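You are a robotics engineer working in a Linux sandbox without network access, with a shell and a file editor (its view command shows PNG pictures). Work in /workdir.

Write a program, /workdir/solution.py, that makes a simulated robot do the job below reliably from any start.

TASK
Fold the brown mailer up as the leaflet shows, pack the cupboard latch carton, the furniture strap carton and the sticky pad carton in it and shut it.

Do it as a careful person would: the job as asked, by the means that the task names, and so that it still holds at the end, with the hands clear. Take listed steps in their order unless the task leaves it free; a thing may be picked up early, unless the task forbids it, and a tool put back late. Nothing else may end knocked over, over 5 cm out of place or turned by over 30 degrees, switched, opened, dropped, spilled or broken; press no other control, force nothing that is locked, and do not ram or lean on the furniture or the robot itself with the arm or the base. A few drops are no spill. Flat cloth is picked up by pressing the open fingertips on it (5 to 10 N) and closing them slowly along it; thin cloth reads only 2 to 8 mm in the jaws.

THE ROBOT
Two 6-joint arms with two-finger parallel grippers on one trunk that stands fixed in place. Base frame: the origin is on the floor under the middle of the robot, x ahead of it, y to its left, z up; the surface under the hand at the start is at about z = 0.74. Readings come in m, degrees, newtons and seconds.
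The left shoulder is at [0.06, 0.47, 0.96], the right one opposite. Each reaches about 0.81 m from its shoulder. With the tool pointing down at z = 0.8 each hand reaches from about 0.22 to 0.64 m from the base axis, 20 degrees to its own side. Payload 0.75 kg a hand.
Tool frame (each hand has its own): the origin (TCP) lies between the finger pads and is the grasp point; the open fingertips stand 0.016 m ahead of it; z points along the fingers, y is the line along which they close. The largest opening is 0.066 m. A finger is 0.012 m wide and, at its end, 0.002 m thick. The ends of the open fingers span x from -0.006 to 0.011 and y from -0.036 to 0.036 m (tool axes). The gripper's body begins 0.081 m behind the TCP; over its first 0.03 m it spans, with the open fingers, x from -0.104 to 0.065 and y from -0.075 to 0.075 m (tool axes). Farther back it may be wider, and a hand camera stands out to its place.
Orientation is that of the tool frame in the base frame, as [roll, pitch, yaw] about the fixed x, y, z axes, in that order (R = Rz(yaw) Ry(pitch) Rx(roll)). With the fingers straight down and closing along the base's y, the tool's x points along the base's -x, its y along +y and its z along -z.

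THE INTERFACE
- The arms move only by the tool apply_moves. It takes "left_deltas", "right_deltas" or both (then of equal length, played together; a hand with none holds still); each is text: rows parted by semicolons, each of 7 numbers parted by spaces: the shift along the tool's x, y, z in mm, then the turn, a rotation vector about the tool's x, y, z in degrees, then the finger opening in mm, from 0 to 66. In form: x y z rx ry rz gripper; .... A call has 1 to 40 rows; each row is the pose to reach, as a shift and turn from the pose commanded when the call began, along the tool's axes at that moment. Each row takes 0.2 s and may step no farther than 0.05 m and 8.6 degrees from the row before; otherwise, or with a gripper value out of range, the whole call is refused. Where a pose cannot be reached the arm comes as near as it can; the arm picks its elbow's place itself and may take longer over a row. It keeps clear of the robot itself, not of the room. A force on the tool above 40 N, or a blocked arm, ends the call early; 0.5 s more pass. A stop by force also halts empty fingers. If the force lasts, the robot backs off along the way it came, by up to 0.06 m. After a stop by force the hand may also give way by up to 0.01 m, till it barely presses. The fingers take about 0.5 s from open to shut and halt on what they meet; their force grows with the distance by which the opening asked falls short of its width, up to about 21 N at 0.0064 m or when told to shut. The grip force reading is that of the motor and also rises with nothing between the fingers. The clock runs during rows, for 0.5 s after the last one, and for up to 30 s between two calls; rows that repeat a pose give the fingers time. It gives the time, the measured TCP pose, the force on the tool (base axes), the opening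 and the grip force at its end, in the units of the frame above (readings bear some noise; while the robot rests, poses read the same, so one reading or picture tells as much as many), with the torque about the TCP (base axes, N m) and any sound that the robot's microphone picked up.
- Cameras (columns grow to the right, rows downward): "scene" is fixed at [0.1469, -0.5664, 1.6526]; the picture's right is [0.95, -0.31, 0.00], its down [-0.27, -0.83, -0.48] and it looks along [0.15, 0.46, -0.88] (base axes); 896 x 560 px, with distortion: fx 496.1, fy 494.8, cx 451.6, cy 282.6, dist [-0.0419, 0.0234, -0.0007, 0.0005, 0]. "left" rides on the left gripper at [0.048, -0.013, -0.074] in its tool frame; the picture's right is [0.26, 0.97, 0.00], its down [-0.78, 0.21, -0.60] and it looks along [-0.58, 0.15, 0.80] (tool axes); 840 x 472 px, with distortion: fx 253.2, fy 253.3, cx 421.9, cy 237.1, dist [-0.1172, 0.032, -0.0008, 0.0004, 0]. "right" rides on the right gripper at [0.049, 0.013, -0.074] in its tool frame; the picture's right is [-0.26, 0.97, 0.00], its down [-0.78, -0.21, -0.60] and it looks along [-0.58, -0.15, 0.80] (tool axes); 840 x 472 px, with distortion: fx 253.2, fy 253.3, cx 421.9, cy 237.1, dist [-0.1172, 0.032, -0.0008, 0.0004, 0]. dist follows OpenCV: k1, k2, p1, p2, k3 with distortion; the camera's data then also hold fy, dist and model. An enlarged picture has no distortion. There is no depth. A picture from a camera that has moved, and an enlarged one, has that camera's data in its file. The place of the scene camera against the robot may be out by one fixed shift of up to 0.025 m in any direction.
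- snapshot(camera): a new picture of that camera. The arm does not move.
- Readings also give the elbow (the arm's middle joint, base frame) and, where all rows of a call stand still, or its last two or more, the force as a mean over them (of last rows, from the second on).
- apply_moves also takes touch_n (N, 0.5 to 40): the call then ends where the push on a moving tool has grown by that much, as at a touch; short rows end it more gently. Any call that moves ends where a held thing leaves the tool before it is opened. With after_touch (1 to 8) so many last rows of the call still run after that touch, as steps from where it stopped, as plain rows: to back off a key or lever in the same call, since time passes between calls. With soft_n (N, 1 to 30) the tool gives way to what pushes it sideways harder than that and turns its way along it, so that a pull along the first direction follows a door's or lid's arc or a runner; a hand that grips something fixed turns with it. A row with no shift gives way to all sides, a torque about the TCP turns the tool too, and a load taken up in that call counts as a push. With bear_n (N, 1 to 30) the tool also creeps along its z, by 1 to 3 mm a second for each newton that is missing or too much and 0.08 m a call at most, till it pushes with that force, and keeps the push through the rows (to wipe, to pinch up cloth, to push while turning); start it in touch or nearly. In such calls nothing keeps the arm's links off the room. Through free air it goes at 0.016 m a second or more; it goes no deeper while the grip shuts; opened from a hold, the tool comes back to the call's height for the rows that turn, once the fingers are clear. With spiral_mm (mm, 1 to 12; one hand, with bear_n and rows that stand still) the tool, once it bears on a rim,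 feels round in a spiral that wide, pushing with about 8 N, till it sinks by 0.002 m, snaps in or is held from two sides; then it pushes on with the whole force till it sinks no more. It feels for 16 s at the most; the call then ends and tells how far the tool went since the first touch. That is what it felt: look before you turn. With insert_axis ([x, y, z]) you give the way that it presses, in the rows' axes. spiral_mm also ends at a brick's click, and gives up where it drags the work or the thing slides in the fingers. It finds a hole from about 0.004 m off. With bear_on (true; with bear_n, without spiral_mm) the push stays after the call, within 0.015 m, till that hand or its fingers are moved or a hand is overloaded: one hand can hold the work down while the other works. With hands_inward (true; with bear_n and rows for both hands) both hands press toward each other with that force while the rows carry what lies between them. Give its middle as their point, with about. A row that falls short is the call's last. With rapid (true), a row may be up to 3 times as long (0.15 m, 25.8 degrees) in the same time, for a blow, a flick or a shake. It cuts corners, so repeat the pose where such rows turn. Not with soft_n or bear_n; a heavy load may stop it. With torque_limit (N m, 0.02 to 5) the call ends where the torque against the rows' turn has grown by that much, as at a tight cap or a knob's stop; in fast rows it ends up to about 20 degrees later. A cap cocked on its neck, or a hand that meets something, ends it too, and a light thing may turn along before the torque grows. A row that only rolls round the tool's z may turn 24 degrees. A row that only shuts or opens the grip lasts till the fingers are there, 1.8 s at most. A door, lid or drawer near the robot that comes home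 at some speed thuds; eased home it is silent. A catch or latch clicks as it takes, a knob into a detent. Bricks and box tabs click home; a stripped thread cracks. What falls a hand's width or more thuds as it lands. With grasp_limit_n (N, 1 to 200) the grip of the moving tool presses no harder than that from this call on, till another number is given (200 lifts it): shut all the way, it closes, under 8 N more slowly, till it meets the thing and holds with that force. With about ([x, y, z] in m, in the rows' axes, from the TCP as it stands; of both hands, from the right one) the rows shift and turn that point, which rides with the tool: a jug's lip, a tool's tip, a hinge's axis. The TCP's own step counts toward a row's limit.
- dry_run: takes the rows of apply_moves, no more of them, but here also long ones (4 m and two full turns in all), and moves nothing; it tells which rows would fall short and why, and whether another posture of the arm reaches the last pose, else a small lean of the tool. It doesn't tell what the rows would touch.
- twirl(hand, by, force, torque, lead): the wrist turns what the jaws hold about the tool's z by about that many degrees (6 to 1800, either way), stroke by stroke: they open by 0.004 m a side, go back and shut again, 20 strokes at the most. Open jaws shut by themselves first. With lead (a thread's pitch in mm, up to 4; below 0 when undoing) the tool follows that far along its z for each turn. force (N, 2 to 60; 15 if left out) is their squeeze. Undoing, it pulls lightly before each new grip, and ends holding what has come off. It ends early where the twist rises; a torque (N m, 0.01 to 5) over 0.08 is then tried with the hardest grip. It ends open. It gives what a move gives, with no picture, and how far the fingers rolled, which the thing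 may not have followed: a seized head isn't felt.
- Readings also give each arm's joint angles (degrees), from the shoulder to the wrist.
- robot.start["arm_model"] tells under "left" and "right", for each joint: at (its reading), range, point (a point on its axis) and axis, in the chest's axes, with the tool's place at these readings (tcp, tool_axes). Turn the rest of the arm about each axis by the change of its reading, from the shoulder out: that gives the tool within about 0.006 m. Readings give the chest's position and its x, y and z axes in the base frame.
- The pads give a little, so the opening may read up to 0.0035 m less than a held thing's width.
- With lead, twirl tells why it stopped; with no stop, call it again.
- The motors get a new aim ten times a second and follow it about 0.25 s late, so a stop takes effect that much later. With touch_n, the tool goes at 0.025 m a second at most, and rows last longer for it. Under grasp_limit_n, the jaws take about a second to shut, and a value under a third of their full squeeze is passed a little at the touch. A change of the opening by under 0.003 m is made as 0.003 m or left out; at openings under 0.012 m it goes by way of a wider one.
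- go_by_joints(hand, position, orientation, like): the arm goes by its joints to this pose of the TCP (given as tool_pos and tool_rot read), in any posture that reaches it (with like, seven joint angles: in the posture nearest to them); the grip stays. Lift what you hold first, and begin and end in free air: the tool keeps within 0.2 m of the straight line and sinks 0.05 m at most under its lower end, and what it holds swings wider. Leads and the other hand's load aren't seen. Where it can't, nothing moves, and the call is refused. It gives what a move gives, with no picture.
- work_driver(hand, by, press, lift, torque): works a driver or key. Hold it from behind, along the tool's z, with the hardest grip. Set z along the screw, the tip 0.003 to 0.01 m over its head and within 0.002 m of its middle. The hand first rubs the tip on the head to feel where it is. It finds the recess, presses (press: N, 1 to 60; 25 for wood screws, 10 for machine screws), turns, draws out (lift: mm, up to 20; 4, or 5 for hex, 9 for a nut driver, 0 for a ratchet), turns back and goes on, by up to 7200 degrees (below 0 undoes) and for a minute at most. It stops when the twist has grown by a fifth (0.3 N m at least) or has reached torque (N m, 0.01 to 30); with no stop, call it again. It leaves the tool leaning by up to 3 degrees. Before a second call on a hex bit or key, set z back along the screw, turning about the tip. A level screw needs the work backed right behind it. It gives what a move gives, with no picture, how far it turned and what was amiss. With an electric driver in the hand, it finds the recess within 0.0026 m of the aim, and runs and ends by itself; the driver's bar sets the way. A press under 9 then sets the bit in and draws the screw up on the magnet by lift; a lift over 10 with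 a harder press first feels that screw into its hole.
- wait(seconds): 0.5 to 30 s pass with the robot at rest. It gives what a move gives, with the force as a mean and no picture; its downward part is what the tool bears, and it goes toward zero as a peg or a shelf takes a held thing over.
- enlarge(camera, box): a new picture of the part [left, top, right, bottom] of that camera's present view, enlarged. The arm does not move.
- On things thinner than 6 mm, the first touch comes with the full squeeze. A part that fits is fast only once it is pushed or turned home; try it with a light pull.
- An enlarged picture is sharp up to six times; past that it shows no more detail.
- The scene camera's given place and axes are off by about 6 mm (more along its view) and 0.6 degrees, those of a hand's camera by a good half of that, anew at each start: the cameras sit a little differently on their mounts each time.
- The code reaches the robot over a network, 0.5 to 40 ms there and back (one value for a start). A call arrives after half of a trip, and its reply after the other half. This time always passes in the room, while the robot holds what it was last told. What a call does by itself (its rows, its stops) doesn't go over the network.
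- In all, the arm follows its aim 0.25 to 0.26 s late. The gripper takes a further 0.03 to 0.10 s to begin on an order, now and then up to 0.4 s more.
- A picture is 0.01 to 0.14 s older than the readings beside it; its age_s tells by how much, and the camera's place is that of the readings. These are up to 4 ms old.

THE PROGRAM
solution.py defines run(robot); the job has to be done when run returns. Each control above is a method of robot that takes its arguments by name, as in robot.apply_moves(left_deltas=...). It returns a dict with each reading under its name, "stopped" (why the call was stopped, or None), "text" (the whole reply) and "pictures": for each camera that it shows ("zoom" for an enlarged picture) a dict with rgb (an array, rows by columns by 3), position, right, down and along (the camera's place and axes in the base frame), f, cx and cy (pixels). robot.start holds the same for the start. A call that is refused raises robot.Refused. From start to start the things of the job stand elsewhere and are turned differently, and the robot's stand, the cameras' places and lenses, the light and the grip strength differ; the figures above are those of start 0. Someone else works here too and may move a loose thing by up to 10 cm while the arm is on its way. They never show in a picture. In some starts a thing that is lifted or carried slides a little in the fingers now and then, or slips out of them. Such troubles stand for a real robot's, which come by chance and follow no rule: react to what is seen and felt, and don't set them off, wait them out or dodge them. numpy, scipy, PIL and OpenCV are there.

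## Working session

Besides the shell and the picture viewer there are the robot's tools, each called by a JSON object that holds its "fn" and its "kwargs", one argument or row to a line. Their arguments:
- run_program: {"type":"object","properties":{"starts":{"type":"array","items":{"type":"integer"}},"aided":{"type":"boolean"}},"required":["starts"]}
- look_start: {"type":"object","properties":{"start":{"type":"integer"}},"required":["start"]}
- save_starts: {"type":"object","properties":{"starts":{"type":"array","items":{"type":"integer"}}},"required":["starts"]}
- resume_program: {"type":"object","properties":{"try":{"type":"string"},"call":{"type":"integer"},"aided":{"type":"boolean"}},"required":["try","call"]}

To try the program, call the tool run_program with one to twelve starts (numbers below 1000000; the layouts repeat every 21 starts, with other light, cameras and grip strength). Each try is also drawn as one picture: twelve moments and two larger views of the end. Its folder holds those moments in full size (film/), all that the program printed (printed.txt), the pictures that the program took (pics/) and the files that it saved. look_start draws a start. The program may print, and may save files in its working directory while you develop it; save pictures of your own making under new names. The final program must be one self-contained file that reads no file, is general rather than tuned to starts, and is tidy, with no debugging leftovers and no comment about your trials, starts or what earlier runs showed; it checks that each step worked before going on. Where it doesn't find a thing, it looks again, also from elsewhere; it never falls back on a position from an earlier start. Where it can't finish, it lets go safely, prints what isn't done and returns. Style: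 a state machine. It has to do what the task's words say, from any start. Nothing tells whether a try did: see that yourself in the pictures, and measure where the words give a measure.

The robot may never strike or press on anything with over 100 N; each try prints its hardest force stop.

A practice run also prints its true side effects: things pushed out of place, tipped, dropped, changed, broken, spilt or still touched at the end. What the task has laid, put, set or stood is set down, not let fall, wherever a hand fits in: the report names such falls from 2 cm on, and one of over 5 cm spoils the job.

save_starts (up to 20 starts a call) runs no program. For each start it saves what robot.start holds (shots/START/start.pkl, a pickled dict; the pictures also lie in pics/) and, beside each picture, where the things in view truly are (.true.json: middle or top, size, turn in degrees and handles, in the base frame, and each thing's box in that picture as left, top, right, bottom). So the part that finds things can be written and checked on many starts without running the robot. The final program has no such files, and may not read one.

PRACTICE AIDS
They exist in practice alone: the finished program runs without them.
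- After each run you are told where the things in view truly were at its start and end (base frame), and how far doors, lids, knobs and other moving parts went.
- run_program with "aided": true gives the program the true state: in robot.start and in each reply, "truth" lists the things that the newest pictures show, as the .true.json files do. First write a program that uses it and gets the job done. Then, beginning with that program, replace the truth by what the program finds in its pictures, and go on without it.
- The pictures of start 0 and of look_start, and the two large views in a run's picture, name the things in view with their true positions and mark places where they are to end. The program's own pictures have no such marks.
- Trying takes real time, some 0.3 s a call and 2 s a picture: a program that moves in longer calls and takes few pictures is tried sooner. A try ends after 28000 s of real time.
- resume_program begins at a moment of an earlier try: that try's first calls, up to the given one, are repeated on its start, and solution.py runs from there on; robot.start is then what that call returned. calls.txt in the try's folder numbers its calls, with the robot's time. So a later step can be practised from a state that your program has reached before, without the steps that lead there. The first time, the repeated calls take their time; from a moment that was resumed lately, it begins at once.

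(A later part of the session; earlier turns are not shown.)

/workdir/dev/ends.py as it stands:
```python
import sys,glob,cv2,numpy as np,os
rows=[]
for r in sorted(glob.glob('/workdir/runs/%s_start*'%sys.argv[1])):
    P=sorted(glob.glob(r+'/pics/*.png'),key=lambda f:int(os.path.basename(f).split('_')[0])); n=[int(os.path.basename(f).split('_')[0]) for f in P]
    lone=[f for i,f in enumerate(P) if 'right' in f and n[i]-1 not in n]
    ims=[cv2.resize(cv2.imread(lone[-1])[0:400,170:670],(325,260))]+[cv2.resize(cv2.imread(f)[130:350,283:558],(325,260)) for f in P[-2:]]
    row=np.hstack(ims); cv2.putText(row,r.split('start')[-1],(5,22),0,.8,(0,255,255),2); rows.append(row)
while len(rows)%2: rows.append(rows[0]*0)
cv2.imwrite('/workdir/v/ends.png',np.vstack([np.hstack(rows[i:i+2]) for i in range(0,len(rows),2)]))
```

{"fn": "run_program", "kwargs": {
  "starts": [426,427,428,429,430,431]
}}

```text
start 426: the program ran to its end; ended at 991 s after 628 calls; force stops 0; side effects: none; picture: runs/081_start426/film.png
truly, at the start (base frame, m): brown mailer middle [0.301, -0.15, 0.741], turned -82.0 degrees; cupboard latch carton middle [0.428, 0.332, 0.748], turned 144.0 degrees; brown mailer inside top [0.305, -0.149, 0.743], turned -82.0 degrees; furniture strap carton middle [0.326, -0.365, 0.751], turned 42.0 degrees; sticky pad carton middle [0.464, -0.388, 0.748], turned 46.0 degrees; brown mailer left wall top middle [0.279, 0.015, 0.741], turned to 0.0 degrees (shut 90.0, open 0.0); brown mailer left outer wall middle [0.284, -0.023, 0.741], turned to -0.0 degrees (shut 90.0, open 0.0); brown mailer left inner wall middle [0.274, 0.052, 0.741], turned to 0.0 degrees (shut 90.0, open 0.0); brown mailer left back ear middle [0.375,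 -0.024, 0.741], turned to 0.0 degrees (shut 90.0, open 0.0); brown mailer left front ear middle [0.197, -0.047, 0.741], turned to -0.0 degrees (shut 90.0, open 0.0); brown mailer back wall middle [0.392, -0.137, 0.741], turned to -0.0 degrees (shut 90.0, open 0.0); brown mailer left lid wing middle [0.466, -0.019, 0.741], turned to 0.0 degrees (shut 90.0, open 0.0); brown mailer front wall middle [0.211, -0.162, 0.741], turned to -0.0 degrees (shut 90.0, open 0.0); brown mailer right inner wall middle [0.328, -0.351, 0.741], turned to 0.0 degrees (shut 90.0, open 0.0); brown mailer right wall top middle [0.323, -0.314, 0.741], turned to -0.0 degrees (shut 90.0, open 0.0); brown mailer right outer wall middle [0.318, -0.276, 0.741], turned to -0.0 degrees (shut 90.0, open 0.0)
truly, at the end (base frame, m): brown mailer right wall top middle [0.342, -0.092, 0.81], turned to 93.2 degrees (shut 90.0, open 0.0); brown mailer left wall top middle [0.342, 0.088, 0.81], turned to 93.1 degrees (shut 90.0, open 0.0); brown mailer right outer wall middle [0.342, -0.096, 0.776], turned to 89.6 degrees (shut 90.0, open 0.0); brown mailer left outer wall middle [0.342, 0.091, 0.776], turned to 89.6 degrees (shut 90.0, open 0.0); brown mailer right lid wing middle [0.344, -0.084, 0.783], turned to 89.5 degrees (shut 90.0, open 0.0); brown mailer right inner wall middle [0.342, -0.089, 0.776], turned to 86.2 degrees (shut 90.0, open 0.0); brown mailer left lid wing middle [0.343, 0.08, 0.783], turned to 89.8 degrees (shut 90.0, open 0.0); brown mailer left inner wall middle [0.342, 0.084, 0.776], turned to 86.2 degrees (shut 90.0, open 0.0); brown mailer lid middle [0.342, -0.002, 0.808], turned to 91.3 degrees (shut 90.0, open 0.0); brown mailer front wall middle [0.285, -0.002,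 0.776], turned to 89.3 degrees (shut 90.0, open 0.0); brown mailer back wall middle [0.398, -0.002, 0.776], turned to 91.1 degrees (shut 90.0, open 0.0); mailer leaflet middle [0.743, -0.086, 0.873], turned -90.0 degrees
truly, parts that move: brown mailer left wall top turns from 90 (shut) to 0 (open) degrees: 0 at the start, -0.1 to 100.5 on the way, 93.1 at the end; brown mailer left outer wall turns from 90 (shut) to 0 (open) degrees: -0 at the start, -0 to 90.4 on the way, 89.6 at the end; brown mailer left inner wall turns from 90 (shut) to 0 (open) degrees: 0 at the start, 0 to 109 on the way, 86.2 at the end; brown mailer left back ear turns from 90 (shut) to 0 (open) degrees: 0 at the start, -63.1 to 172 on the way, 89.5 at the end; brown mailer left front ear turns from 90 (shut) to 0 (open) degrees: -0 at the start, -53.1 to 172 on the way, 89.5 at the end; brown mailer back wall turns from 90 (shut) to 0 (open) degrees: -0 at the start, -0 to 143.8 on the way, 91.1 at the end; brown mailer left lid wing turns from 90 (shut) to 0 (open) degrees: 0 at the start, -5.2 to 172 on the way, 89.8 at the end; brown mailer front wall turns from 90 (shut) to 0 (open) degrees: -0 at the start, -0 to 145.6 on the way, 89.3 at the end
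the mailer is folded, packed and shut

start 427: the program ran to its end; ended at 989 s after 607 calls; force stops 0; side effects: none; picture: runs/081_start427/film.png
truly, at the start (base frame, m): brown mailer middle [0.285, -0.137, 0.741], turned -75.0 degrees; cupboard latch carton middle [0.275, 0.312, 0.748], turned -140.0 degrees; brown mailer inside top [0.289, -0.136, 0.743], turned -75.0 degrees; furniture strap carton middle [0.266, -0.467, 0.748], turned -56.0 degrees; sticky pad carton middle [0.487, -0.342, 0.748], turned 108.0 degrees; brown mailer left back ear middle [0.343, -0.003, 0.741], turned to 0.0 degrees (shut 90.0, open 0.0); brown mailer left lid wing middle [0.433, 0.012, 0.741], turned to 0.0 degrees (shut 90.0, open 0.0); brown mailer left outer wall middle [0.253, -0.013, 0.741], turned to -0.0 degrees (shut 90.0, open 0.0); brown mailer left wall top middle [0.244, 0.023, 0.741], turned to 0.0 degrees (shut 90.0, open 0.0); brown mailer back wall middle [0.373, -0.114, 0.741], turned to -0.0 degrees (shut 90.0, open 0.0); brown mailer left inner wall middle [0.234, 0.059, 0.741], turned to 0.0 degrees (shut 90.0, open 0.0); brown mailer lid middle [0.46, -0.092, 0.741], turned to -0.0 degrees (shut 90.0, open 0.0); brown mailer tuck flap middle [0.543, -0.07, 0.741], turned to -0.0 degrees (shut 90.0, open 0.0); brown mailer front wall middle [0.197, -0.16, 0.741], turned to 0.0 degrees (shut 90.0, open 0.0); brown mailer right back ear middle [0.401, -0.226, 0.741], turned to 0.0 degrees (shut 90.0, open 0.0); brown mailer right lid wing middle [0.487, -0.196, 0.741], turned to 0.0 degrees (shut 90.0, open 0.0)
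truly, at the end (base frame, m): brown mailer right wall top middle [0.346, -0.093, 0.81], turned to 92.6 degrees (shut 90.0, open 0.0); brown mailer left wall top middle [0.344, 0.087, 0.81], turned to 92.9 degrees (shut 90.0, open 0.0); brown mailer right outer wall middle [0.346, -0.097, 0.776], turned to 89.6 degrees (shut 90.0, open 0.0); brown mailer left outer wall middle [0.344, 0.09, 0.776], turned to 89.6 degrees (shut 90.0, open 0.0); brown mailer right lid wing middle [0.348, -0.085, 0.783], turned to 90.4 degrees (shut 90.0, open 0.0); brown mailer right inner wall middle [0.346, -0.09, 0.776], turned to 86.8 degrees (shut 90.0, open 0.0); brown mailer left lid wing middle [0.345, 0.079, 0.783], turned to 90.2 degrees (shut 90.0, open 0.0); brown mailer left inner wall middle [0.344, 0.083, 0.776], turned to 86.5 degrees (shut 90.0, open 0.0); brown mailer lid middle [0.345, -0.003, 0.808], turned to 91.3 degrees (shut 90.0, open 0.0); brown mailer front wall middle [0.288, -0.004, 0.776], turned to 89.3 degrees (shut 90.0, open 0.0); brown mailer back wall middle [0.401, -0.002, 0.776], turned to 91.1 degrees (shut 90.0, open 0.0); mailer leaflet middle [0.713, -0.172, 0.873], turned -93.0 degrees
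truly, parts that move: brown mailer left back ear turns from 90 (shut) to 0 (open) degrees: 0 at the start, -61.4 to 172 on the way, 89.5 at the end; brown mailer left lid wing turns from 90 (shut) to 0 (open) degrees: 0 at the start, -5.8 to 172 on the way, 90.2 at the end; brown mailer left outer wall turns from 90 (shut) to 0 (open) degrees: -0 at the start, -0 to 90.4 on the way, 89.6 at the end; brown mailer left wall top turns from 90 (shut) to 0 (open) degrees: 0 at the start, -0.1 to 99.6 on the way, 92.9 at the end; brown mailer back wall turns from 90 (shut) to 0 (open) degrees: -0 at the start, -0 to 143.7 on the way, 91.1 at the end; brown mailer left inner wall turns from 90 (shut) to 0 (open) degrees: 0 at the start, 0 to 110.4 on the way, 86.5 at the end; brown mailer lid turns from 90 (shut) to 0 (open) degrees: -0 at the start, -80 to 91.3 on the way, 91.3 at the end; brown mailer tuck flap turns from 90 (shut) to 0 (open) degrees: -0 at the start, -0 to 129.2 on the way, 88.4 at the end
the mailer is folded, packed and shut

start 428: the program ran to its end; ended at 1028 s after 657 calls; force stops 0; side effects: none; picture: runs/081_start428/film.png
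truly, at the start (base frame, m): brown mailer middle [0.311, 0.05, 0.741], turned -85.0 degrees; cupboard latch carton middle [0.454, 0.399, 0.748], turned -115.0 degrees; brown mailer inside top [0.315, 0.051, 0.743], turned -85.0 degrees; furniture strap carton middle [0.259, -0.317, 0.748], turned 28.0 degrees; sticky pad carton middle [0.483, -0.25, 0.748], turned -148.0 degrees; brown mailer back wall middle [0.402, 0.058, 0.741], turned to -0.0 degrees (shut 90.0, open 0.0); brown mailer left outer wall middle [0.301, 0.178, 0.741], turned to -0.0 degrees (shut 90.0, open 0.0); brown mailer left back ear middle [0.391, 0.172, 0.741], turned to 0.0 degrees (shut 90.0, open 0.0); brown mailer left wall top middle [0.298, 0.216, 0.741], turned to 0.0 degrees (shut 90.0, open 0.0); brown mailer front wall middle [0.221, 0.043, 0.741], turned to 0.0 degrees (shut 90.0, open 0.0); brown mailer left front ear middle [0.212, 0.158, 0.741], turned to -0.0 degrees (shut 90.0, open 0.0); brown mailer lid middle [0.491, 0.065, 0.741], turned to -0.0 degrees (shut 90.0, open 0.0); brown mailer left inner wall middle [0.295, 0.253, 0.741], turned to 0.0 degrees (shut 90.0, open 0.0); brown mailer left lid wing middle [0.482, 0.172, 0.741], turned to 0.0 degrees (shut 90.0, open 0.0); brown mailer right back ear middle [0.41, -0.057, 0.741], turned to 0.0 degrees (shut 90.0, open 0.0); brown mailer right outer wall middle [0.322, -0.077, 0.741], turned to -0.0 degrees (shut 90.0, open 0.0)
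truly, at the end (base frame, m): brown mailer right wall top middle [0.342, -0.087, 0.81], turned to 93.1 degrees (shut 90.0, open 0.0); brown mailer left wall top middle [0.337, 0.094, 0.81], turned to 93.4 degrees (shut 90.0, open 0.0); brown mailer right outer wall middle [0.342, -0.09, 0.776], turned to 89.6 degrees (shut 90.0, open 0.0); brown mailer left outer wall middle [0.337, 0.097, 0.776], turned to 89.6 degrees (shut 90.0, open 0.0); brown mailer right lid wing middle [0.343, -0.079, 0.783], turned to 89.7 degrees (shut 90.0, open 0.0); brown mailer right inner wall middle [0.342, -0.083, 0.776], turned to 86.3 degrees (shut 90.0, open 0.0); brown mailer left lid wing middle [0.339, 0.085, 0.783], turned to 90.1 degrees (shut 90.0, open 0.0); brown mailer left inner wall middle [0.337, 0.09, 0.776], turned to 86.0 degrees (shut 90.0, open 0.0); brown mailer lid middle [0.34, 0.003, 0.808], turned to 91.3 degrees (shut 90.0, open 0.0); brown mailer front wall middle [0.283, 0.002, 0.776], turned to 89.3 degrees (shut 90.0, open 0.0); brown mailer back wall middle [0.395, 0.005, 0.776], turned to 91.1 degrees (shut 90.0, open 0.0)
truly, parts that move: brown mailer back wall turns from 90 (shut) to 0 (open) degrees: -0 at the start, -0 to 144.1 on the way, 91.1 at the end; brown mailer left outer wall turns from 90 (shut) to 0 (open) degrees: -0 at the start, -0.5 to 90.6 on the way, 89.6 at the end; brown mailer left back ear turns from 90 (shut) to 0 (open) degrees: 0 at the start, -62.9 to 172 on the way, 89.5 at the end; brown mailer left wall top turns from 90 (shut) to 0 (open) degrees: 0 at the start, -0.7 to 99 on the way, 93.4 at the end; brown mailer front wall turns from 90 (shut) to 0 (open) degrees: 0 at the start, 0 to 146.4 on the way, 89.3 at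 the end; brown mailer left front ear turns from 90 (shut) to 0 (open) degrees: -0 at the start, -52 to 172 on the way, 89.5 at the end; brown mailer lid turns from 90 (shut) to 0 (open) degrees: -0 at the start, -80.5 to 91.4 on the way, 91.3 at the end; brown mailer left inner wall turns from 90 (shut) to 0 (open) degrees: 0 at the start, -0.3 to 109.4 on the way, 86 at the end
fold the back wall: the left back ear did not come up
the mailer is folded, packed and shut

start 429: the program ran to its end; ended at 994 s after 609 calls; force stops 0; side effects: none; picture: runs/081_start429/film.png
truly, at the start (base frame, m): brown mailer middle [0.309, 0.018, 0.741], turned -72.0 degrees; cupboard latch carton middle [0.358, 0.319, 0.748], turned 143.0 degrees; brown mailer inside top [0.313, 0.019, 0.743], turned -72.0 degrees; furniture strap carton middle [0.246, -0.34, 0.748], turned -119.0 degrees; sticky pad carton middle [0.618, -0.249, 0.748], turned 5.0 degrees; brown mailer left back ear middle [0.358, 0.156, 0.741], turned to 0.0 degrees (shut 90.0, open 0.0); brown mailer right inner wall middle [0.373, -0.175, 0.741], turned to 0.0 degrees (shut 90.0, open 0.0); brown mailer right wall top middle [0.362, -0.139, 0.741], turned to 0.0 degrees (shut 90.0, open 0.0); brown mailer left lid wing middle [0.446, 0.177, 0.741], turned to 0.0 degrees (shut 90.0, open 0.0); brown mailer right outer wall middle [0.35, -0.103, 0.741], turned to -0.0 degrees (shut 90.0, open 0.0); brown mailer right back ear middle [0.431, -0.063, 0.741], turned to 0.0 degrees (shut 90.0, open 0.0); brown mailer back wall middle [0.395, 0.047, 0.741], turned to -0.0 degrees (shut 90.0, open 0.0); brown mailer left outer wall middle [0.268, 0.139, 0.741], turned to -0.0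 degrees (shut 90.0, open 0.0); brown mailer left wall top middle [0.256, 0.175, 0.741], turned to 0.0 degrees (shut 90.0, open 0.0); brown mailer lid middle [0.48, 0.075, 0.741], turned to -0.0 degrees (shut 90.0, open 0.0); brown mailer right front ear middle [0.26, -0.12, 0.741], turned to -0.0 degrees (shut 90.0, open 0.0)
truly, at the end (base frame, m): brown mailer left wall top middle [0.345, 0.09, 0.81], turned to 93.4 degrees (shut 90.0, open 0.0); brown mailer right wall top middle [0.345, -0.09, 0.81], turned to 93.1 degrees (shut 90.0, open 0.0); brown mailer left outer wall middle [0.345, 0.093, 0.776], turned to 89.6 degrees (shut 90.0, open 0.0); brown mailer right outer wall middle [0.345, -0.094, 0.776], turned to 89.6 degrees (shut 90.0, open 0.0); brown mailer left lid wing middle [0.347, 0.082, 0.783], turned to 90.1 degrees (shut 90.0, open 0.0); brown mailer right lid wing middle [0.346, -0.083, 0.783], turned to 89.4 degrees (shut 90.0, open 0.0); brown mailer left inner wall middle [0.345, 0.086, 0.776], turned to 85.9 degrees (shut 90.0, open 0.0); brown mailer right inner wall middle [0.345, -0.087, 0.776], turned to 86.3 degrees (shut 90.0, open 0.0); brown mailer lid middle [0.345, 0.0, 0.808], turned to 91.3 degrees (shut 90.0, open 0.0); brown mailer front wall middle [0.288, 0.0, 0.776], turned to 89.3 degrees (shut 90.0, open 0.0); brown mailer back wall middle [0.401, 0.0, 0.776], turned to 91.1 degrees (shut 90.0, open 0.0)
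truly, parts that move: brown mailer left back ear turns from 90 (shut) to 0 (open) degrees: 0 at the start, -61.9 to 172 on the way, 89.5 at the end; brown mailer right inner wall turns from 90 (shut) to 0 (open) degrees: 0 at the start, 0 to 109.6 on the way, 86.3 at the end; brown mailer right wall top turns from 90 (shut) to 0 (open) degrees: 0 at the start, -0.2 to 99.1 on the way, 93.1 at the end; brown mailer left lid wing turns from 90 (shut) to 0 (open) degrees: 0 at the start, -5 to 172 on the way, 90.1 at the end; brown mailer right outer wall turns from 90 (shut) to 0 (open) degrees: -0 at the start, -4.5 to 90.4 on the way, 89.6 at the end; brown mailer right back ear turns from 90 (shut) to 0 (open) degrees: 0 at the start, -11 to 172 on the way, 89.5 at the end; brown mailer back wall turns from 90 (shut) to 0 (open) degrees: -0 at the start, -0 to 143.4 on the way, 91.1 at the end; brown mailer left outer wall turns from 90 (shut) to 0 (open) degrees: -0 at the start, -0 to 90.5 on the way, 89.6 at the end
the mailer is folded, packed and shut

start 430: the program ran to its end; ended at 981 s after 609 calls; force stops 0; side effects: none; picture: runs/081_start430/film.png
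truly, at the start (base frame, m): brown mailer middle [0.291, -0.082, 0.741], turned -62.0 degrees; cupboard latch carton middle [0.287, 0.332, 0.748], turned 51.0 degrees; brown mailer inside top [0.295, -0.08, 0.743], turned -62.0 degrees; furniture strap carton middle [0.282, -0.386, 0.748], turned -179.0 degrees; sticky pad carton middle [0.418, -0.379, 0.748], turned -3.0 degrees; brown mailer back wall middle [0.372, -0.039, 0.741], turned to -0.0 degrees (shut 90.0, open 0.0); brown mailer right inner wall middle [0.387, -0.261, 0.741], turned to 0.0 degrees (shut 90.0, open 0.0); brown mailer left back ear middle [0.316, 0.062, 0.741], turned to 0.0 degrees (shut 90.0, open 0.0); brown mailer right wall top middle [0.37, -0.228, 0.741], turned to 0.0 degrees (shut 90.0, open 0.0); brown mailer lid middle [0.451, 0.003, 0.741], turned to -0.0 degrees (shut 90.0, open 0.0); brown mailer left lid wing middle [0.399, 0.098, 0.741], turned to 0.0 degrees (shut 90.0, open 0.0); brown mailer left outer wall middle [0.231, 0.031, 0.741], turned to -0.0 degrees (shut 90.0, open 0.0); brown mailer right outer wall middle [0.352, -0.195, 0.741], turned to -0.0 degrees (shut 90.0, open 0.0); brown mailer left wall top middle [0.213, 0.064, 0.741], turned to 0.0 degrees (shut 90.0, open 0.0); brown mailer right back ear middle [0.425, -0.141, 0.741], turned to 0.0 degrees (shut 90.0, open 0.0); brown mailer right front ear middle [0.267, -0.226, 0.741], turned to -0.0 degrees (shut 90.0, open 0.0)
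truly, at the end (base frame, m): brown mailer right wall top middle [0.344, -0.091, 0.81], turned to 93.2 degrees (shut 90.0, open 0.0); brown mailer left wall top middle [0.342, 0.089, 0.81], turned to 93.3 degrees (shut 90.0, open 0.0); brown mailer right outer wall middle [0.344, -0.094, 0.776], turned to 89.6 degrees (shut 90.0, open 0.0); brown mailer left outer wall middle [0.342, 0.093, 0.776], turned to 89.6 degrees (shut 90.0, open 0.0); brown mailer right lid wing middle [0.345, -0.083, 0.783], turned to 89.8 degrees (shut 90.0, open 0.0); brown mailer right inner wall middle [0.344, -0.087, 0.776], turned to 86.2 degrees (shut 90.0, open 0.0); brown mailer left lid wing middle [0.343, 0.081, 0.783], turned to 90.9 degrees (shut 90.0, open 0.0); brown mailer left inner wall middle [0.342, 0.086, 0.776], turned to 86.1 degrees (shut 90.0, open 0.0); brown mailer lid middle [0.343, -0.001, 0.808], turned to 91.3 degrees (shut 90.0, open 0.0); brown mailer front wall middle [0.286, -0.001, 0.776], turned to 89.3 degrees (shut 90.0, open 0.0); brown mailer back wall middle [0.399, 0.0, 0.776], turned to 91.1 degrees (shut 90.0, open 0.0); mailer leaflet middle [0.72, -0.135, 0.873], turned -111.0 degrees
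truly, parts that move: brown mailer back wall turns from 90 (shut) to 0 (open) degrees: -0 at the start, -0 to 144.7 on the way, 91.1 at the end; brown mailer right inner wall turns from 90 (shut) to 0 (open) degrees: 0 at the start, 0 to 112.1 on the way, 86.2 at the end; brown mailer left back ear turns from 90 (shut) to 0 (open) degrees: 0 at the start, -62.3 to 172 on the way, 89.5 at the end; brown mailer right wall top turns from 90 (shut) to 0 (open) degrees: 0 at the start, -0.2 to 98 on the way, 93.2 at the end; brown mailer lid turns from 90 (shut) to 0 (open) degrees: -0 at the start, -79.8 to 91.4 on the way, 91.3 at the end; brown mailer left lid wing turns from 90 (shut) to 0 (open) degrees: 0 at the start, -4.6 to 172 on the way, 90.9 at the end; brown mailer left outer wall turns from 90 (shut) to 0 (open) degrees: -0 at the start, -0 to 90.4 on the way, 89.6 at the end; brown mailer right outer wall turns from 90 (shut) to 0 (open) degrees: -0 at the start, -6.1 to 90.5 on the way, 89.6 at the end
the mailer is folded, packed and shut

start 431: the program ran to its end; ended at 992 s after 634 calls; force stops 1, the hardest at 41 N; side effects: none; picture: runs/081_start431/film.png
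truly, at the start (base frame, m): brown mailer middle [0.251, 0.015, 0.741], turned -69.0 degrees; cupboard latch carton middle [0.46, 0.358, 0.748], turned 158.0 degrees; brown mailer inside top [0.255, 0.017, 0.743], turned -69.0 degrees; furniture strap carton middle [0.441, -0.231, 0.748], turned 2.0 degrees; sticky pad carton middle [0.332, -0.33, 0.748], turned 31.0 degrees; brown mailer left back ear middle [0.295, 0.155, 0.741], turned to 0.0 degrees (shut 90.0, open 0.0); brown mailer left lid wing middle [0.382, 0.18, 0.741], turned to 0.0 degrees (shut 90.0, open 0.0); brown mailer back wall middle [0.337, 0.048, 0.741], turned to -0.0 degrees (shut 90.0, open 0.0); brown mailer lid middle [0.42, 0.079, 0.741], turned to -0.0 degrees (shut 90.0, open 0.0); brown mailer left outer wall middle [0.206, 0.135, 0.741], turned to -0.0 degrees (shut 90.0, open 0.0); brown mailer left wall top middle [0.193, 0.171, 0.741], turned to 0.0 degrees (shut 90.0, open 0.0); brown mailer tuck flap middle [0.5, 0.109, 0.741], turned to -0.0 degrees (shut 90.0, open 0.0); brown mailer left inner wall middle [0.18, 0.205, 0.741], turned to 0.0 degrees (shut 90.0, open 0.0); brown mailer right back ear middle [0.376, -0.061, 0.741], turned to 0.0 degrees (shut 90.0, open 0.0); brown mailer right lid wing middle [0.458, -0.022, 0.741], turned to 0.0 degrees (shut 90.0, open 0.0); brown mailer front wall middle [0.166, -0.017, 0.741], turned to 0.0 degrees (shut 90.0, open 0.0)
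truly, at the end (base frame, m): brown mailer right wall top middle [0.349, -0.089, 0.81], turned to 92.0 degrees (shut 90.0, open 0.0); brown mailer left wall top middle [0.345, 0.091, 0.81], turned to 93.2 degrees (shut 90.0, open 0.0); brown mailer right outer wall middle [0.349, -0.092, 0.776], turned to 89.6 degrees (shut 90.0, open 0.0); brown mailer left outer wall middle [0.345, 0.095, 0.776], turned to 89.6 degrees (shut 90.0, open 0.0); brown mailer right lid wing middle [0.35, -0.081, 0.783], turned to 89.7 degrees (shut 90.0, open 0.0); brown mailer right inner wall middle [0.349, -0.085, 0.776], turned to 87.4 degrees (shut 90.0, open 0.0); brown mailer left lid wing middle [0.347, 0.083, 0.783], turned to 89.5 degrees (shut 90.0, open 0.0); brown mailer left inner wall middle [0.345, 0.088, 0.776], turned to 86.2 degrees (shut 90.0, open 0.0); brown mailer lid middle [0.347, 0.001, 0.808], turned to 91.3 degrees (shut 90.0, open 0.0); brown mailer front wall middle [0.29, 0.0, 0.776], turned to 89.3 degrees (shut 90.0, open 0.0); brown mailer back wall middle [0.403, 0.002, 0.776], turned to 91.1 degrees (shut 90.0, open 0.0)
truly, parts that move: brown mailer left back ear turns from 90 (shut) to 0 (open) degrees: 0 at the start, -62 to 172 on the way, 89.5 at the end; brown mailer left lid wing turns from 90 (shut) to 0 (open) degrees: 0 at the start, -5.7 to 172 on the way, 89.5 at the end; brown mailer back wall turns from 90 (shut) to 0 (open) degrees: -0 at the start, -0 to 144.2 on the way, 91.1 at the end; brown mailer lid turns from 90 (shut) to 0 (open) degrees: -0 at the start, -79.9 to 91.3 on the way, 91.3 at the end; brown mailer left outer wall turns from 90 (shut) to 0 (open) degrees: -0 at the start, -0 to 90.4 on the way, 89.6 at the end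; brown mailer left wall top turns from 90 (shut) to 0 (open) degrees: 0 at the start, 0 to 100.4 on the way, 93.2 at the end; brown mailer tuck flap turns from 90 (shut) to 0 (open) degrees: -0 at the start, -0 to 127.8 on the way, 88.3 at the end; brown mailer left inner wall turns from 90 (shut) to 0 (open) degrees: 0 at the start, 0 to 109 on the way, 86.2 at the end
clear the table: the fingers came down on something beside the sticky pad carton
letting go: a move ended early: stopped in row 3 (right hand): the force on the tool passed its limit at 41 N (the readings are from after the stop); the commanded pose is now the measured one
the mailer is folded, packed and shut
```

```bash
cd /workdir/dev; python3 ends.py 081; sed -n 1,260p job.py
```

```text
# ---------------------------------------------------------------- plans

# Where the mailer's base is put: while it is flat, while its walls are folded, and while its lid is worked on.
FLAT_PLACE, WALL_PLACE, LID_PLACE = on_table(294, 0, 0), on_table(400, 0, 0), on_table(335, 0, 0)
WORK_WIDTH, WORK_DEPTH = 320, 600

# Poses of the left hand (x, y, z, yaw and leans); the right hand mirrors them.
LOOKOUTS = [(290, 270, 1000, 180, 14, 0), (400, 330, 930, 180, 14, 0), (300, 150, 1020, 180, 14, -12)]
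ROUGH_SIGHTS = [(340, 90, 840, 120, 0, 5), (300, 60, 890, 170, -5, 0), (400, 120, 850, 60, 15, 0), (350, 160, 870, 100, 0, -15),
                (320, 100, 820, 130, 10, 25)]
FINE_SIGHTS = [(340, 90, 830, 120, 0, 5), (380, 40, 800, 130, -15, 20), (300, 120, 790, 90, 0, 25), (440, 80, 800, 10, 10, 10),
               (280, 30, 800, 190, 15, 5), (330, 60, 790, 40, -10, 15), (370, 140, 810, 180, 0, 45)]

ENDS = {"back": 1, "front": -1}
WALLS = [f"{end} wall" for end in ENDS]
SLIDE_SPOTS = [(0, 190), (35, 190), (0, 135), (190, 110), (90, 115), (150, 60)]

# While a wall swings up by its ear: the wall's angle, the ear's angle, and how far the hand rises above the ear's crease.
SWING_STOPS = (0, 30, 60, 90, 110, 130, 150)
SWING_EAR = {"back": (50, 42, 25, 0, -25, -48, -62), "front": (50, 42, 25, 0, -25, -45, -55)}
SWING_RISE = {"back": (15,) * 7, "front": (0, 10, 24, 29, 29, 29, 29)}

# The angles of a side's three creases: rolled in, sprung out again, raised and flat.
ROLLED, SPRUNG, RAISED, FLAT = (90.0, 93.0, 87.0), (50.0, 38.0, 68.0), (45.0, 10.0, 10.0), (0.0, 0.0, 0.0)

# Corners of the gripper's rail, camera and counterweight, from the fingertips.
GRIPPER = np.array([(x, y * s, -z) for xs, y, zs in (((-22, 18), 75, (81, 110)), ((25, 65), 22, (90, 125)), ((-107, -30), 22, (116, 156)))
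                    for x in xs for z in zs for s in (1, 0, -1)])
STAND_FRONT, STAND_TOP, FOOT_RADIUS = 170, 833, 100
TAB_GRIP, CARTON_GRIP, FULL_GRIP, PINCH_DEPTH = 6, 9, 200, 9.5


def side_creases(arm):
    return [f"{arm.name} {part}" for part in ("outer wall", "wall top", "inner wall")]


def gap(points, others):
    """The least level distance between two sets of points."""
    return cKDTree(points[:, :2]).query(others[:, :2])[0].min()


def gap_to_blank(carton, pose):
    outline = np.float32(OUTLINE)
    return -max(cv2.pointPolygonTest(outline, (p[0], p[1]), True) for p in pose.inverse()(carton.footprint()))


def room_to_stand(pose, side):
    """How far a gripper keeps from the robot's stand and from its arm's foot."""
    points = pose(GRIPPER)
    to_stand = np.hypot(np.maximum(points[:, 0] - STAND_FRONT, 0), np.maximum(points[:, 2] - STAND_TOP, 0))
    return min(to_stand.min(), (np.linalg.norm(points[:, :2] - (60, 470 * side), axis=1) - FOOT_RADIUS).min())


class Grasp:
    """A hand's pose on a carton, in the carton's frame, and its opening before it shuts."""

    def __init__(self, pose, opening, upright):
        self.pose, self.opening, self.upright = pose, opening, upright


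def grasps(arm, carton, others):
    """Ways to take a carton across its width that the arm can reach, the plainest first."""
    length, width, height = carton.size
    found = []
    for lean, tilt, end, along, opening in itertools.product(
            (0, 12, -12, 24, -24), (0, 7, -7), (1, -1), (0, 0.16, -0.16), (min(66, width + 22), width + 9)):
        held = Pose((along * length, 0, height - PINCH_DEPTH), turn((tilt, lean, 0)) @ tool_axes(Z, end * X))
        pose = carton.pose * held
        q = arm.joints_for(pose, vec(40, 0, 100, 0, 70, 0))
        if q is None or (q < JOINT_LOW + 8).any() or (q > JOINT_HIGH - 4).any() or room_to_stand(pose, arm.side) < 10:
            continue
        tips = pose([(x, y * (opening / 2 + 2), 0) for x in (-6, 6) for y in (1, -1)])
        blocked = any((np.abs(other.pose.inverse()(tips)[:, :2]) < other.size[:2] / 2 + 2).all(1).any() for other in others)
        cost = 100 * blocked + abs(lean) + 3 * abs(tilt) + 30 * abs(along) + 4 * (opening < width + 10) + abs(q[5]) / 100
        found.append((cost, Grasp(held, opening, lean == tilt == 0)))
    return [grasp for _, grasp in sorted(found, key=lambda item: item[0])]


# ---------------------------------------------------------------- skills

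class Hands:
    """What the two hands can see and do."""

    def __init__(self, robot):
        self.robot, self.motion = robot, Motion(robot)
        self.arms = self.left, self.right = [self.motion.arms[name] for name in SIDE]
        self.box, self.cartons, self.packed, self.rounds, self.held = None, {}, [], [], None

    def other(self, arm):
        return self.right if arm is self.left else self.left

    # ---- moving

    def go(self, arm, *ways, step=25.0, **options):
        """A move through free air."""
        self.motion.move({arm: ways}, step, **options)

    def work(self, arm, *ways, step=10.0, **options):
        """A move in touch with something."""
        self.motion.move({arm: ways}, step, free=False, **options)

    def travel(self, poses):
        """Takes each hand, open, to a pose in the clear: it first gets there and then turns, if it can."""
        paths = {}
        for arm, pose in poses.items():
            there = Way(pose, 66, roomy=True)
            options = [[Pose(pose.p, arm.goal.R), there], [Pose(arm.goal.p * (1, 1, 0) + pose.p[2] * Z, arm.goal.R), there], [there]]
            paths[arm] = next((ways for ways in options if self.motion.reaches(arm, *ways)), None)
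            if paths[arm] is None:
                self.motion.swing(arm, pose, vec(50, 0, 100, 0, 70, 0))
                paths[arm] = [there]
        self.motion.move(paths, 35)

    def stand_by(self, *arms):
        """Puts the hands beside the mailer, with their cameras on it."""
        x, y = np.clip(self.box.pose.p[:2] - (15, 0), (280, -80), (400, 80))
        self.travel({arm: Pose((x, y + 235 * arm.side, 905), tool_axes((0, 0.3 * arm.side, 1), arm.side * Y)) for arm in arms or self.arms})

    def release(self, arm, back=80):
        """Stops pushing, opens the fingers if they pinch something and draws the hand back along itself."""
        pose, pinching = arm.pose, arm.opening < arm.width - 1
        ways = [Way(pose, push=(0, 0, 0))] + [Way(opening=min(66, arm.width + 28), dwell=2)] * int(pinching)
        for distance in (back, back / 2, 0):
            if self.motion.reaches(arm, *ways, pose * Pose(-distance * Z)):
                return self.work(arm, *ways, pose * Pose(-distance * Z), step=15, grasp_limit_n=FULL_GRIP)

    def bear_down(self, arm, force):
        """Presses down till about this force is read, the joints' friction included."""
        self.work(arm, Way(push=(10 - force) * Z))
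        lacking = force - np.linalg.norm(arm.force)
        if abs(lacking) > 2:
            self.work(arm, Way(push=self.motion.push[arm.name] - np.clip(lacking, -10, 8) * Z))

    def pinch(self, arm, way, what, least=1.0, most=4.0, step=10.0):
        """Shuts the fingers and checks by their opening that they hold the card."""
        self.work(arm, way, Way(opening=0, dwell=2), step=step)
        self.check_pinch(arm, what, least, most)

    @staticmethod
    def check_pinch(arm, what, least=1.0, most=4.0):
        if not least < arm.width < most:
            raise Trouble(f"the {arm.name} hand does not hold the {what}")

    # ---- seeing

    def view(self, arm):
        self.motion.come_to_rest()
        return View(self.robot.snapshot(camera=arm.name)["pictures"][arm.name], arm.camera_pose(), (arm.eye, arm.width))

    def scene(self):
        return View(self.robot.snapshot(camera="scene")["pictures"]["scene"])

    def look(self, arms=None, reach=8, seek=None, loose=None, guesses=({},)):
        """Fits the mailer's model to the hand cameras' pictures: its place within `reach`, the creases in `seek` within the spans
        given and those in `loose` by a little, from each guess at the angles. Where it is not there, it is sought farther off."""
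        sights, fits = [Sight(self.view(arm), arm.hue) for arm in arms or self.arms], []
        for radius in (0, reach, 40, 130):
            fits += [fit_mailer(sights, self.box.bent(guess), radius, seek or {}, loose or {}) for guess in guesses]
            box, met, tried = max(fits, key=lambda fit: fit[1] - 0.35 * fit[2] - 0.3 * np.linalg.norm(fit[0].pose.p - self.box.pose.p))
            if radius and met > 0.55 * max(tried, 60):
                break
        if met < 0.35 * max(tried, 60):
            raise Trouble("the mailer is not seen where it should be")
        self.box.pose, self.box.angles = box.pose, box.angles
        return sights

    def look_in_place(self, arms=None, **options):
        """Like look, for a hand that is already close to the mailer."""
        before = self.box.pose
        self.look(arms, **options)
        if np.linalg.norm(self.box.pose.p - before.p) > 25 or abs(wrap(self.box.pose.yaw - before.yaw)) > 12:
            raise Trouble("the mailer has moved")

    def expect(self, name, low, high, redo=None):
        if not low <= self.box.angles[name] <= high:
            raise Trouble(f"the {name} stands at {self.box.angles[name]:.0f} degrees", redo)

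    def lookouts(self):
        """Pictures of the table from one lookout after another."""
        for x, y, z, yaw, lean_x, lean_y in LOOKOUTS:
            self.travel({arm: Pose((x, y * arm.side, z), grip_axes(yaw, lean_x, lean_y * arm.side)) for arm in self.arms})
            yield [self.view(arm) for arm in self.arms]

    def find_cartons(self, names):
        """Finds the cartons on the table, from more lookouts till each is seen whole."""
        seen = {name: [] for name in names}
        for views in self.lookouts():
            for name in names:
                seen[name] += filter(None, (seek_carton(view, name) for view in views))
            if all(any(carton.misfit < 3 for carton in seen[name]) for name in names):
                break
        for name in names:
            found = min(seen[name], key=lambda carton: carton.misfit, default=None) or seek_carton(self.scene(), name)
            if found is None:
                raise Trouble(f"the {name} is not in view")
            self.cartons[name] = found

    def measure_arms(self, poses):
        """Looks at the flat blank from several poses, and fits the arms' errors and the blank's place to what is seen."""
        sights = []
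        for arm in self.arms:
            views = []
            for x, y, z, yaw, lean_x, lean_y in poses:
                way = Way(Pose((x, y * arm.side + self.box.pose.p[1] / 2, z), grip_axes(yaw * arm.side, lean_x, lean_y * arm.side)), 66)
                if self.motion.reaches(arm, way):
                    self.go(arm, way, step=35)
                    views.append((self.view(arm), arm.joints))
            self.stand_by(arm)
            own = [(arm, q, *seen) for view, q in views for seen in [blank_from(view, self.box)] if seen]
            eye = fit_eye(arm, [view for view, _ in views]) if len(own) >= 3 else None
            if eye is None:
                raise Trouble(f"the {arm.name} camera does not see the flat mailer well enough")
            arm.eye, arm.hue, sights = eye, card_hue([view for view, _ in views], self.box), sights + own
        errors, pose, misfits = calibrate(self.arms, self.rounds + [(self.box.pose, sights)])
        if np.percentile(misfits, 75) > 4:
            raise Trouble("the views of the flat mailer do not agree")
        self.rounds.append((pose, sights))
        self.box.pose, (self.left.calibration, self.right.calibration) = pose, errors

    # ---- holding and moving the mailer

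    def slide(self, target, within, within_angle):
        """Slides the mailer over the table under both hands' fingertips till it lies near the target."""
        cartons = np.vstack([carton.footprint() for carton in self.loose_cartons()])
        riding = self.box.pose.inverse()(cartons)
        for slack in (1, 1, 1.3, 1.6, 2, 2):
            start = self.box.pose
            d = target.minus(start)
            if np.linalg.norm(d[:2]) < slack * within and abs(d[5]) < slack * within_angle:
                return
            path = [start.nudged(d * np.r_[min(1, 3 * t) if d[0] < 0 else t, [t] * 5]) for t in np.linspace(0, 1, 7)]
            spots = SLIDE_SPOTS[:3] if self.box.angles["back wall"] > 20 else SLIDE_SPOTS
            tracks = {}
            for arm in self.arms:
                options = [[Pose(pose((u, v * arm.side, CARD)), tool_axes((0.2, 0, 1), arm.side * Y)) for pose in path] for u, v in spots
                           if gap(start([(u, v * arm.side, 0)]), np.vstack([cartons, start(riding)])) > 25]
                tracks[arm] = next((track for track in options if min(p.p[0] for p in track) > 252 and self.motion.reaches(arm, *track)), None)
                if tracks[arm] is None:
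                    raise Trouble(f"the {arm.name} hand cannot reach the mailer")
            self.motion.move({arm: [Way(track[0].shifted(70 * Z), 66)] for arm, track in tracks.items()}, 35)
            self.look()
            if np.linalg.norm(self.box.pose.p - start.p) > 12:
                continue
            self.motion.move({arm: [Way(track[0].shifted(26 * Z), 0, step=25), Way(track[0], step=5), Way(push=-12 * Z)]
                              for arm, track in tracks.items()}, free=False)
            self.motion.move({arm: [Way(b, push=6 * unit(b.p - a.p + 1e-6) - 12 * Z) for a, b in zip(track, track[1:])]
                              for arm, track in tracks.items()}, 8, free=False)
            self.motion.move({arm: [Way(arm.pose, push=(0, 0, 0)), arm.pose.shifted(50 * Z)] for arm in self.arms}, 15, free=False)
            self.box.pose = start.nudged(0.8 * d)
            self.stand_by()
            self.look(reach=12 + 0.3 * np.linalg.norm(d[:2]) + abs(d[5]))
        raise Trouble("the mailer does not slide to its place")

    def hold_base(self, arm, u, v, lean=0.2):
        """Presses the shut fingers on card that lies flat; v counts toward the hand's own side, and so does its camera."""
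        def at(back, v, z):
            return self.box.pose * Pose((u - back, v * arm.side, z), tool_axes((0, lean * arm.side, 1), arm.side * Y))
```

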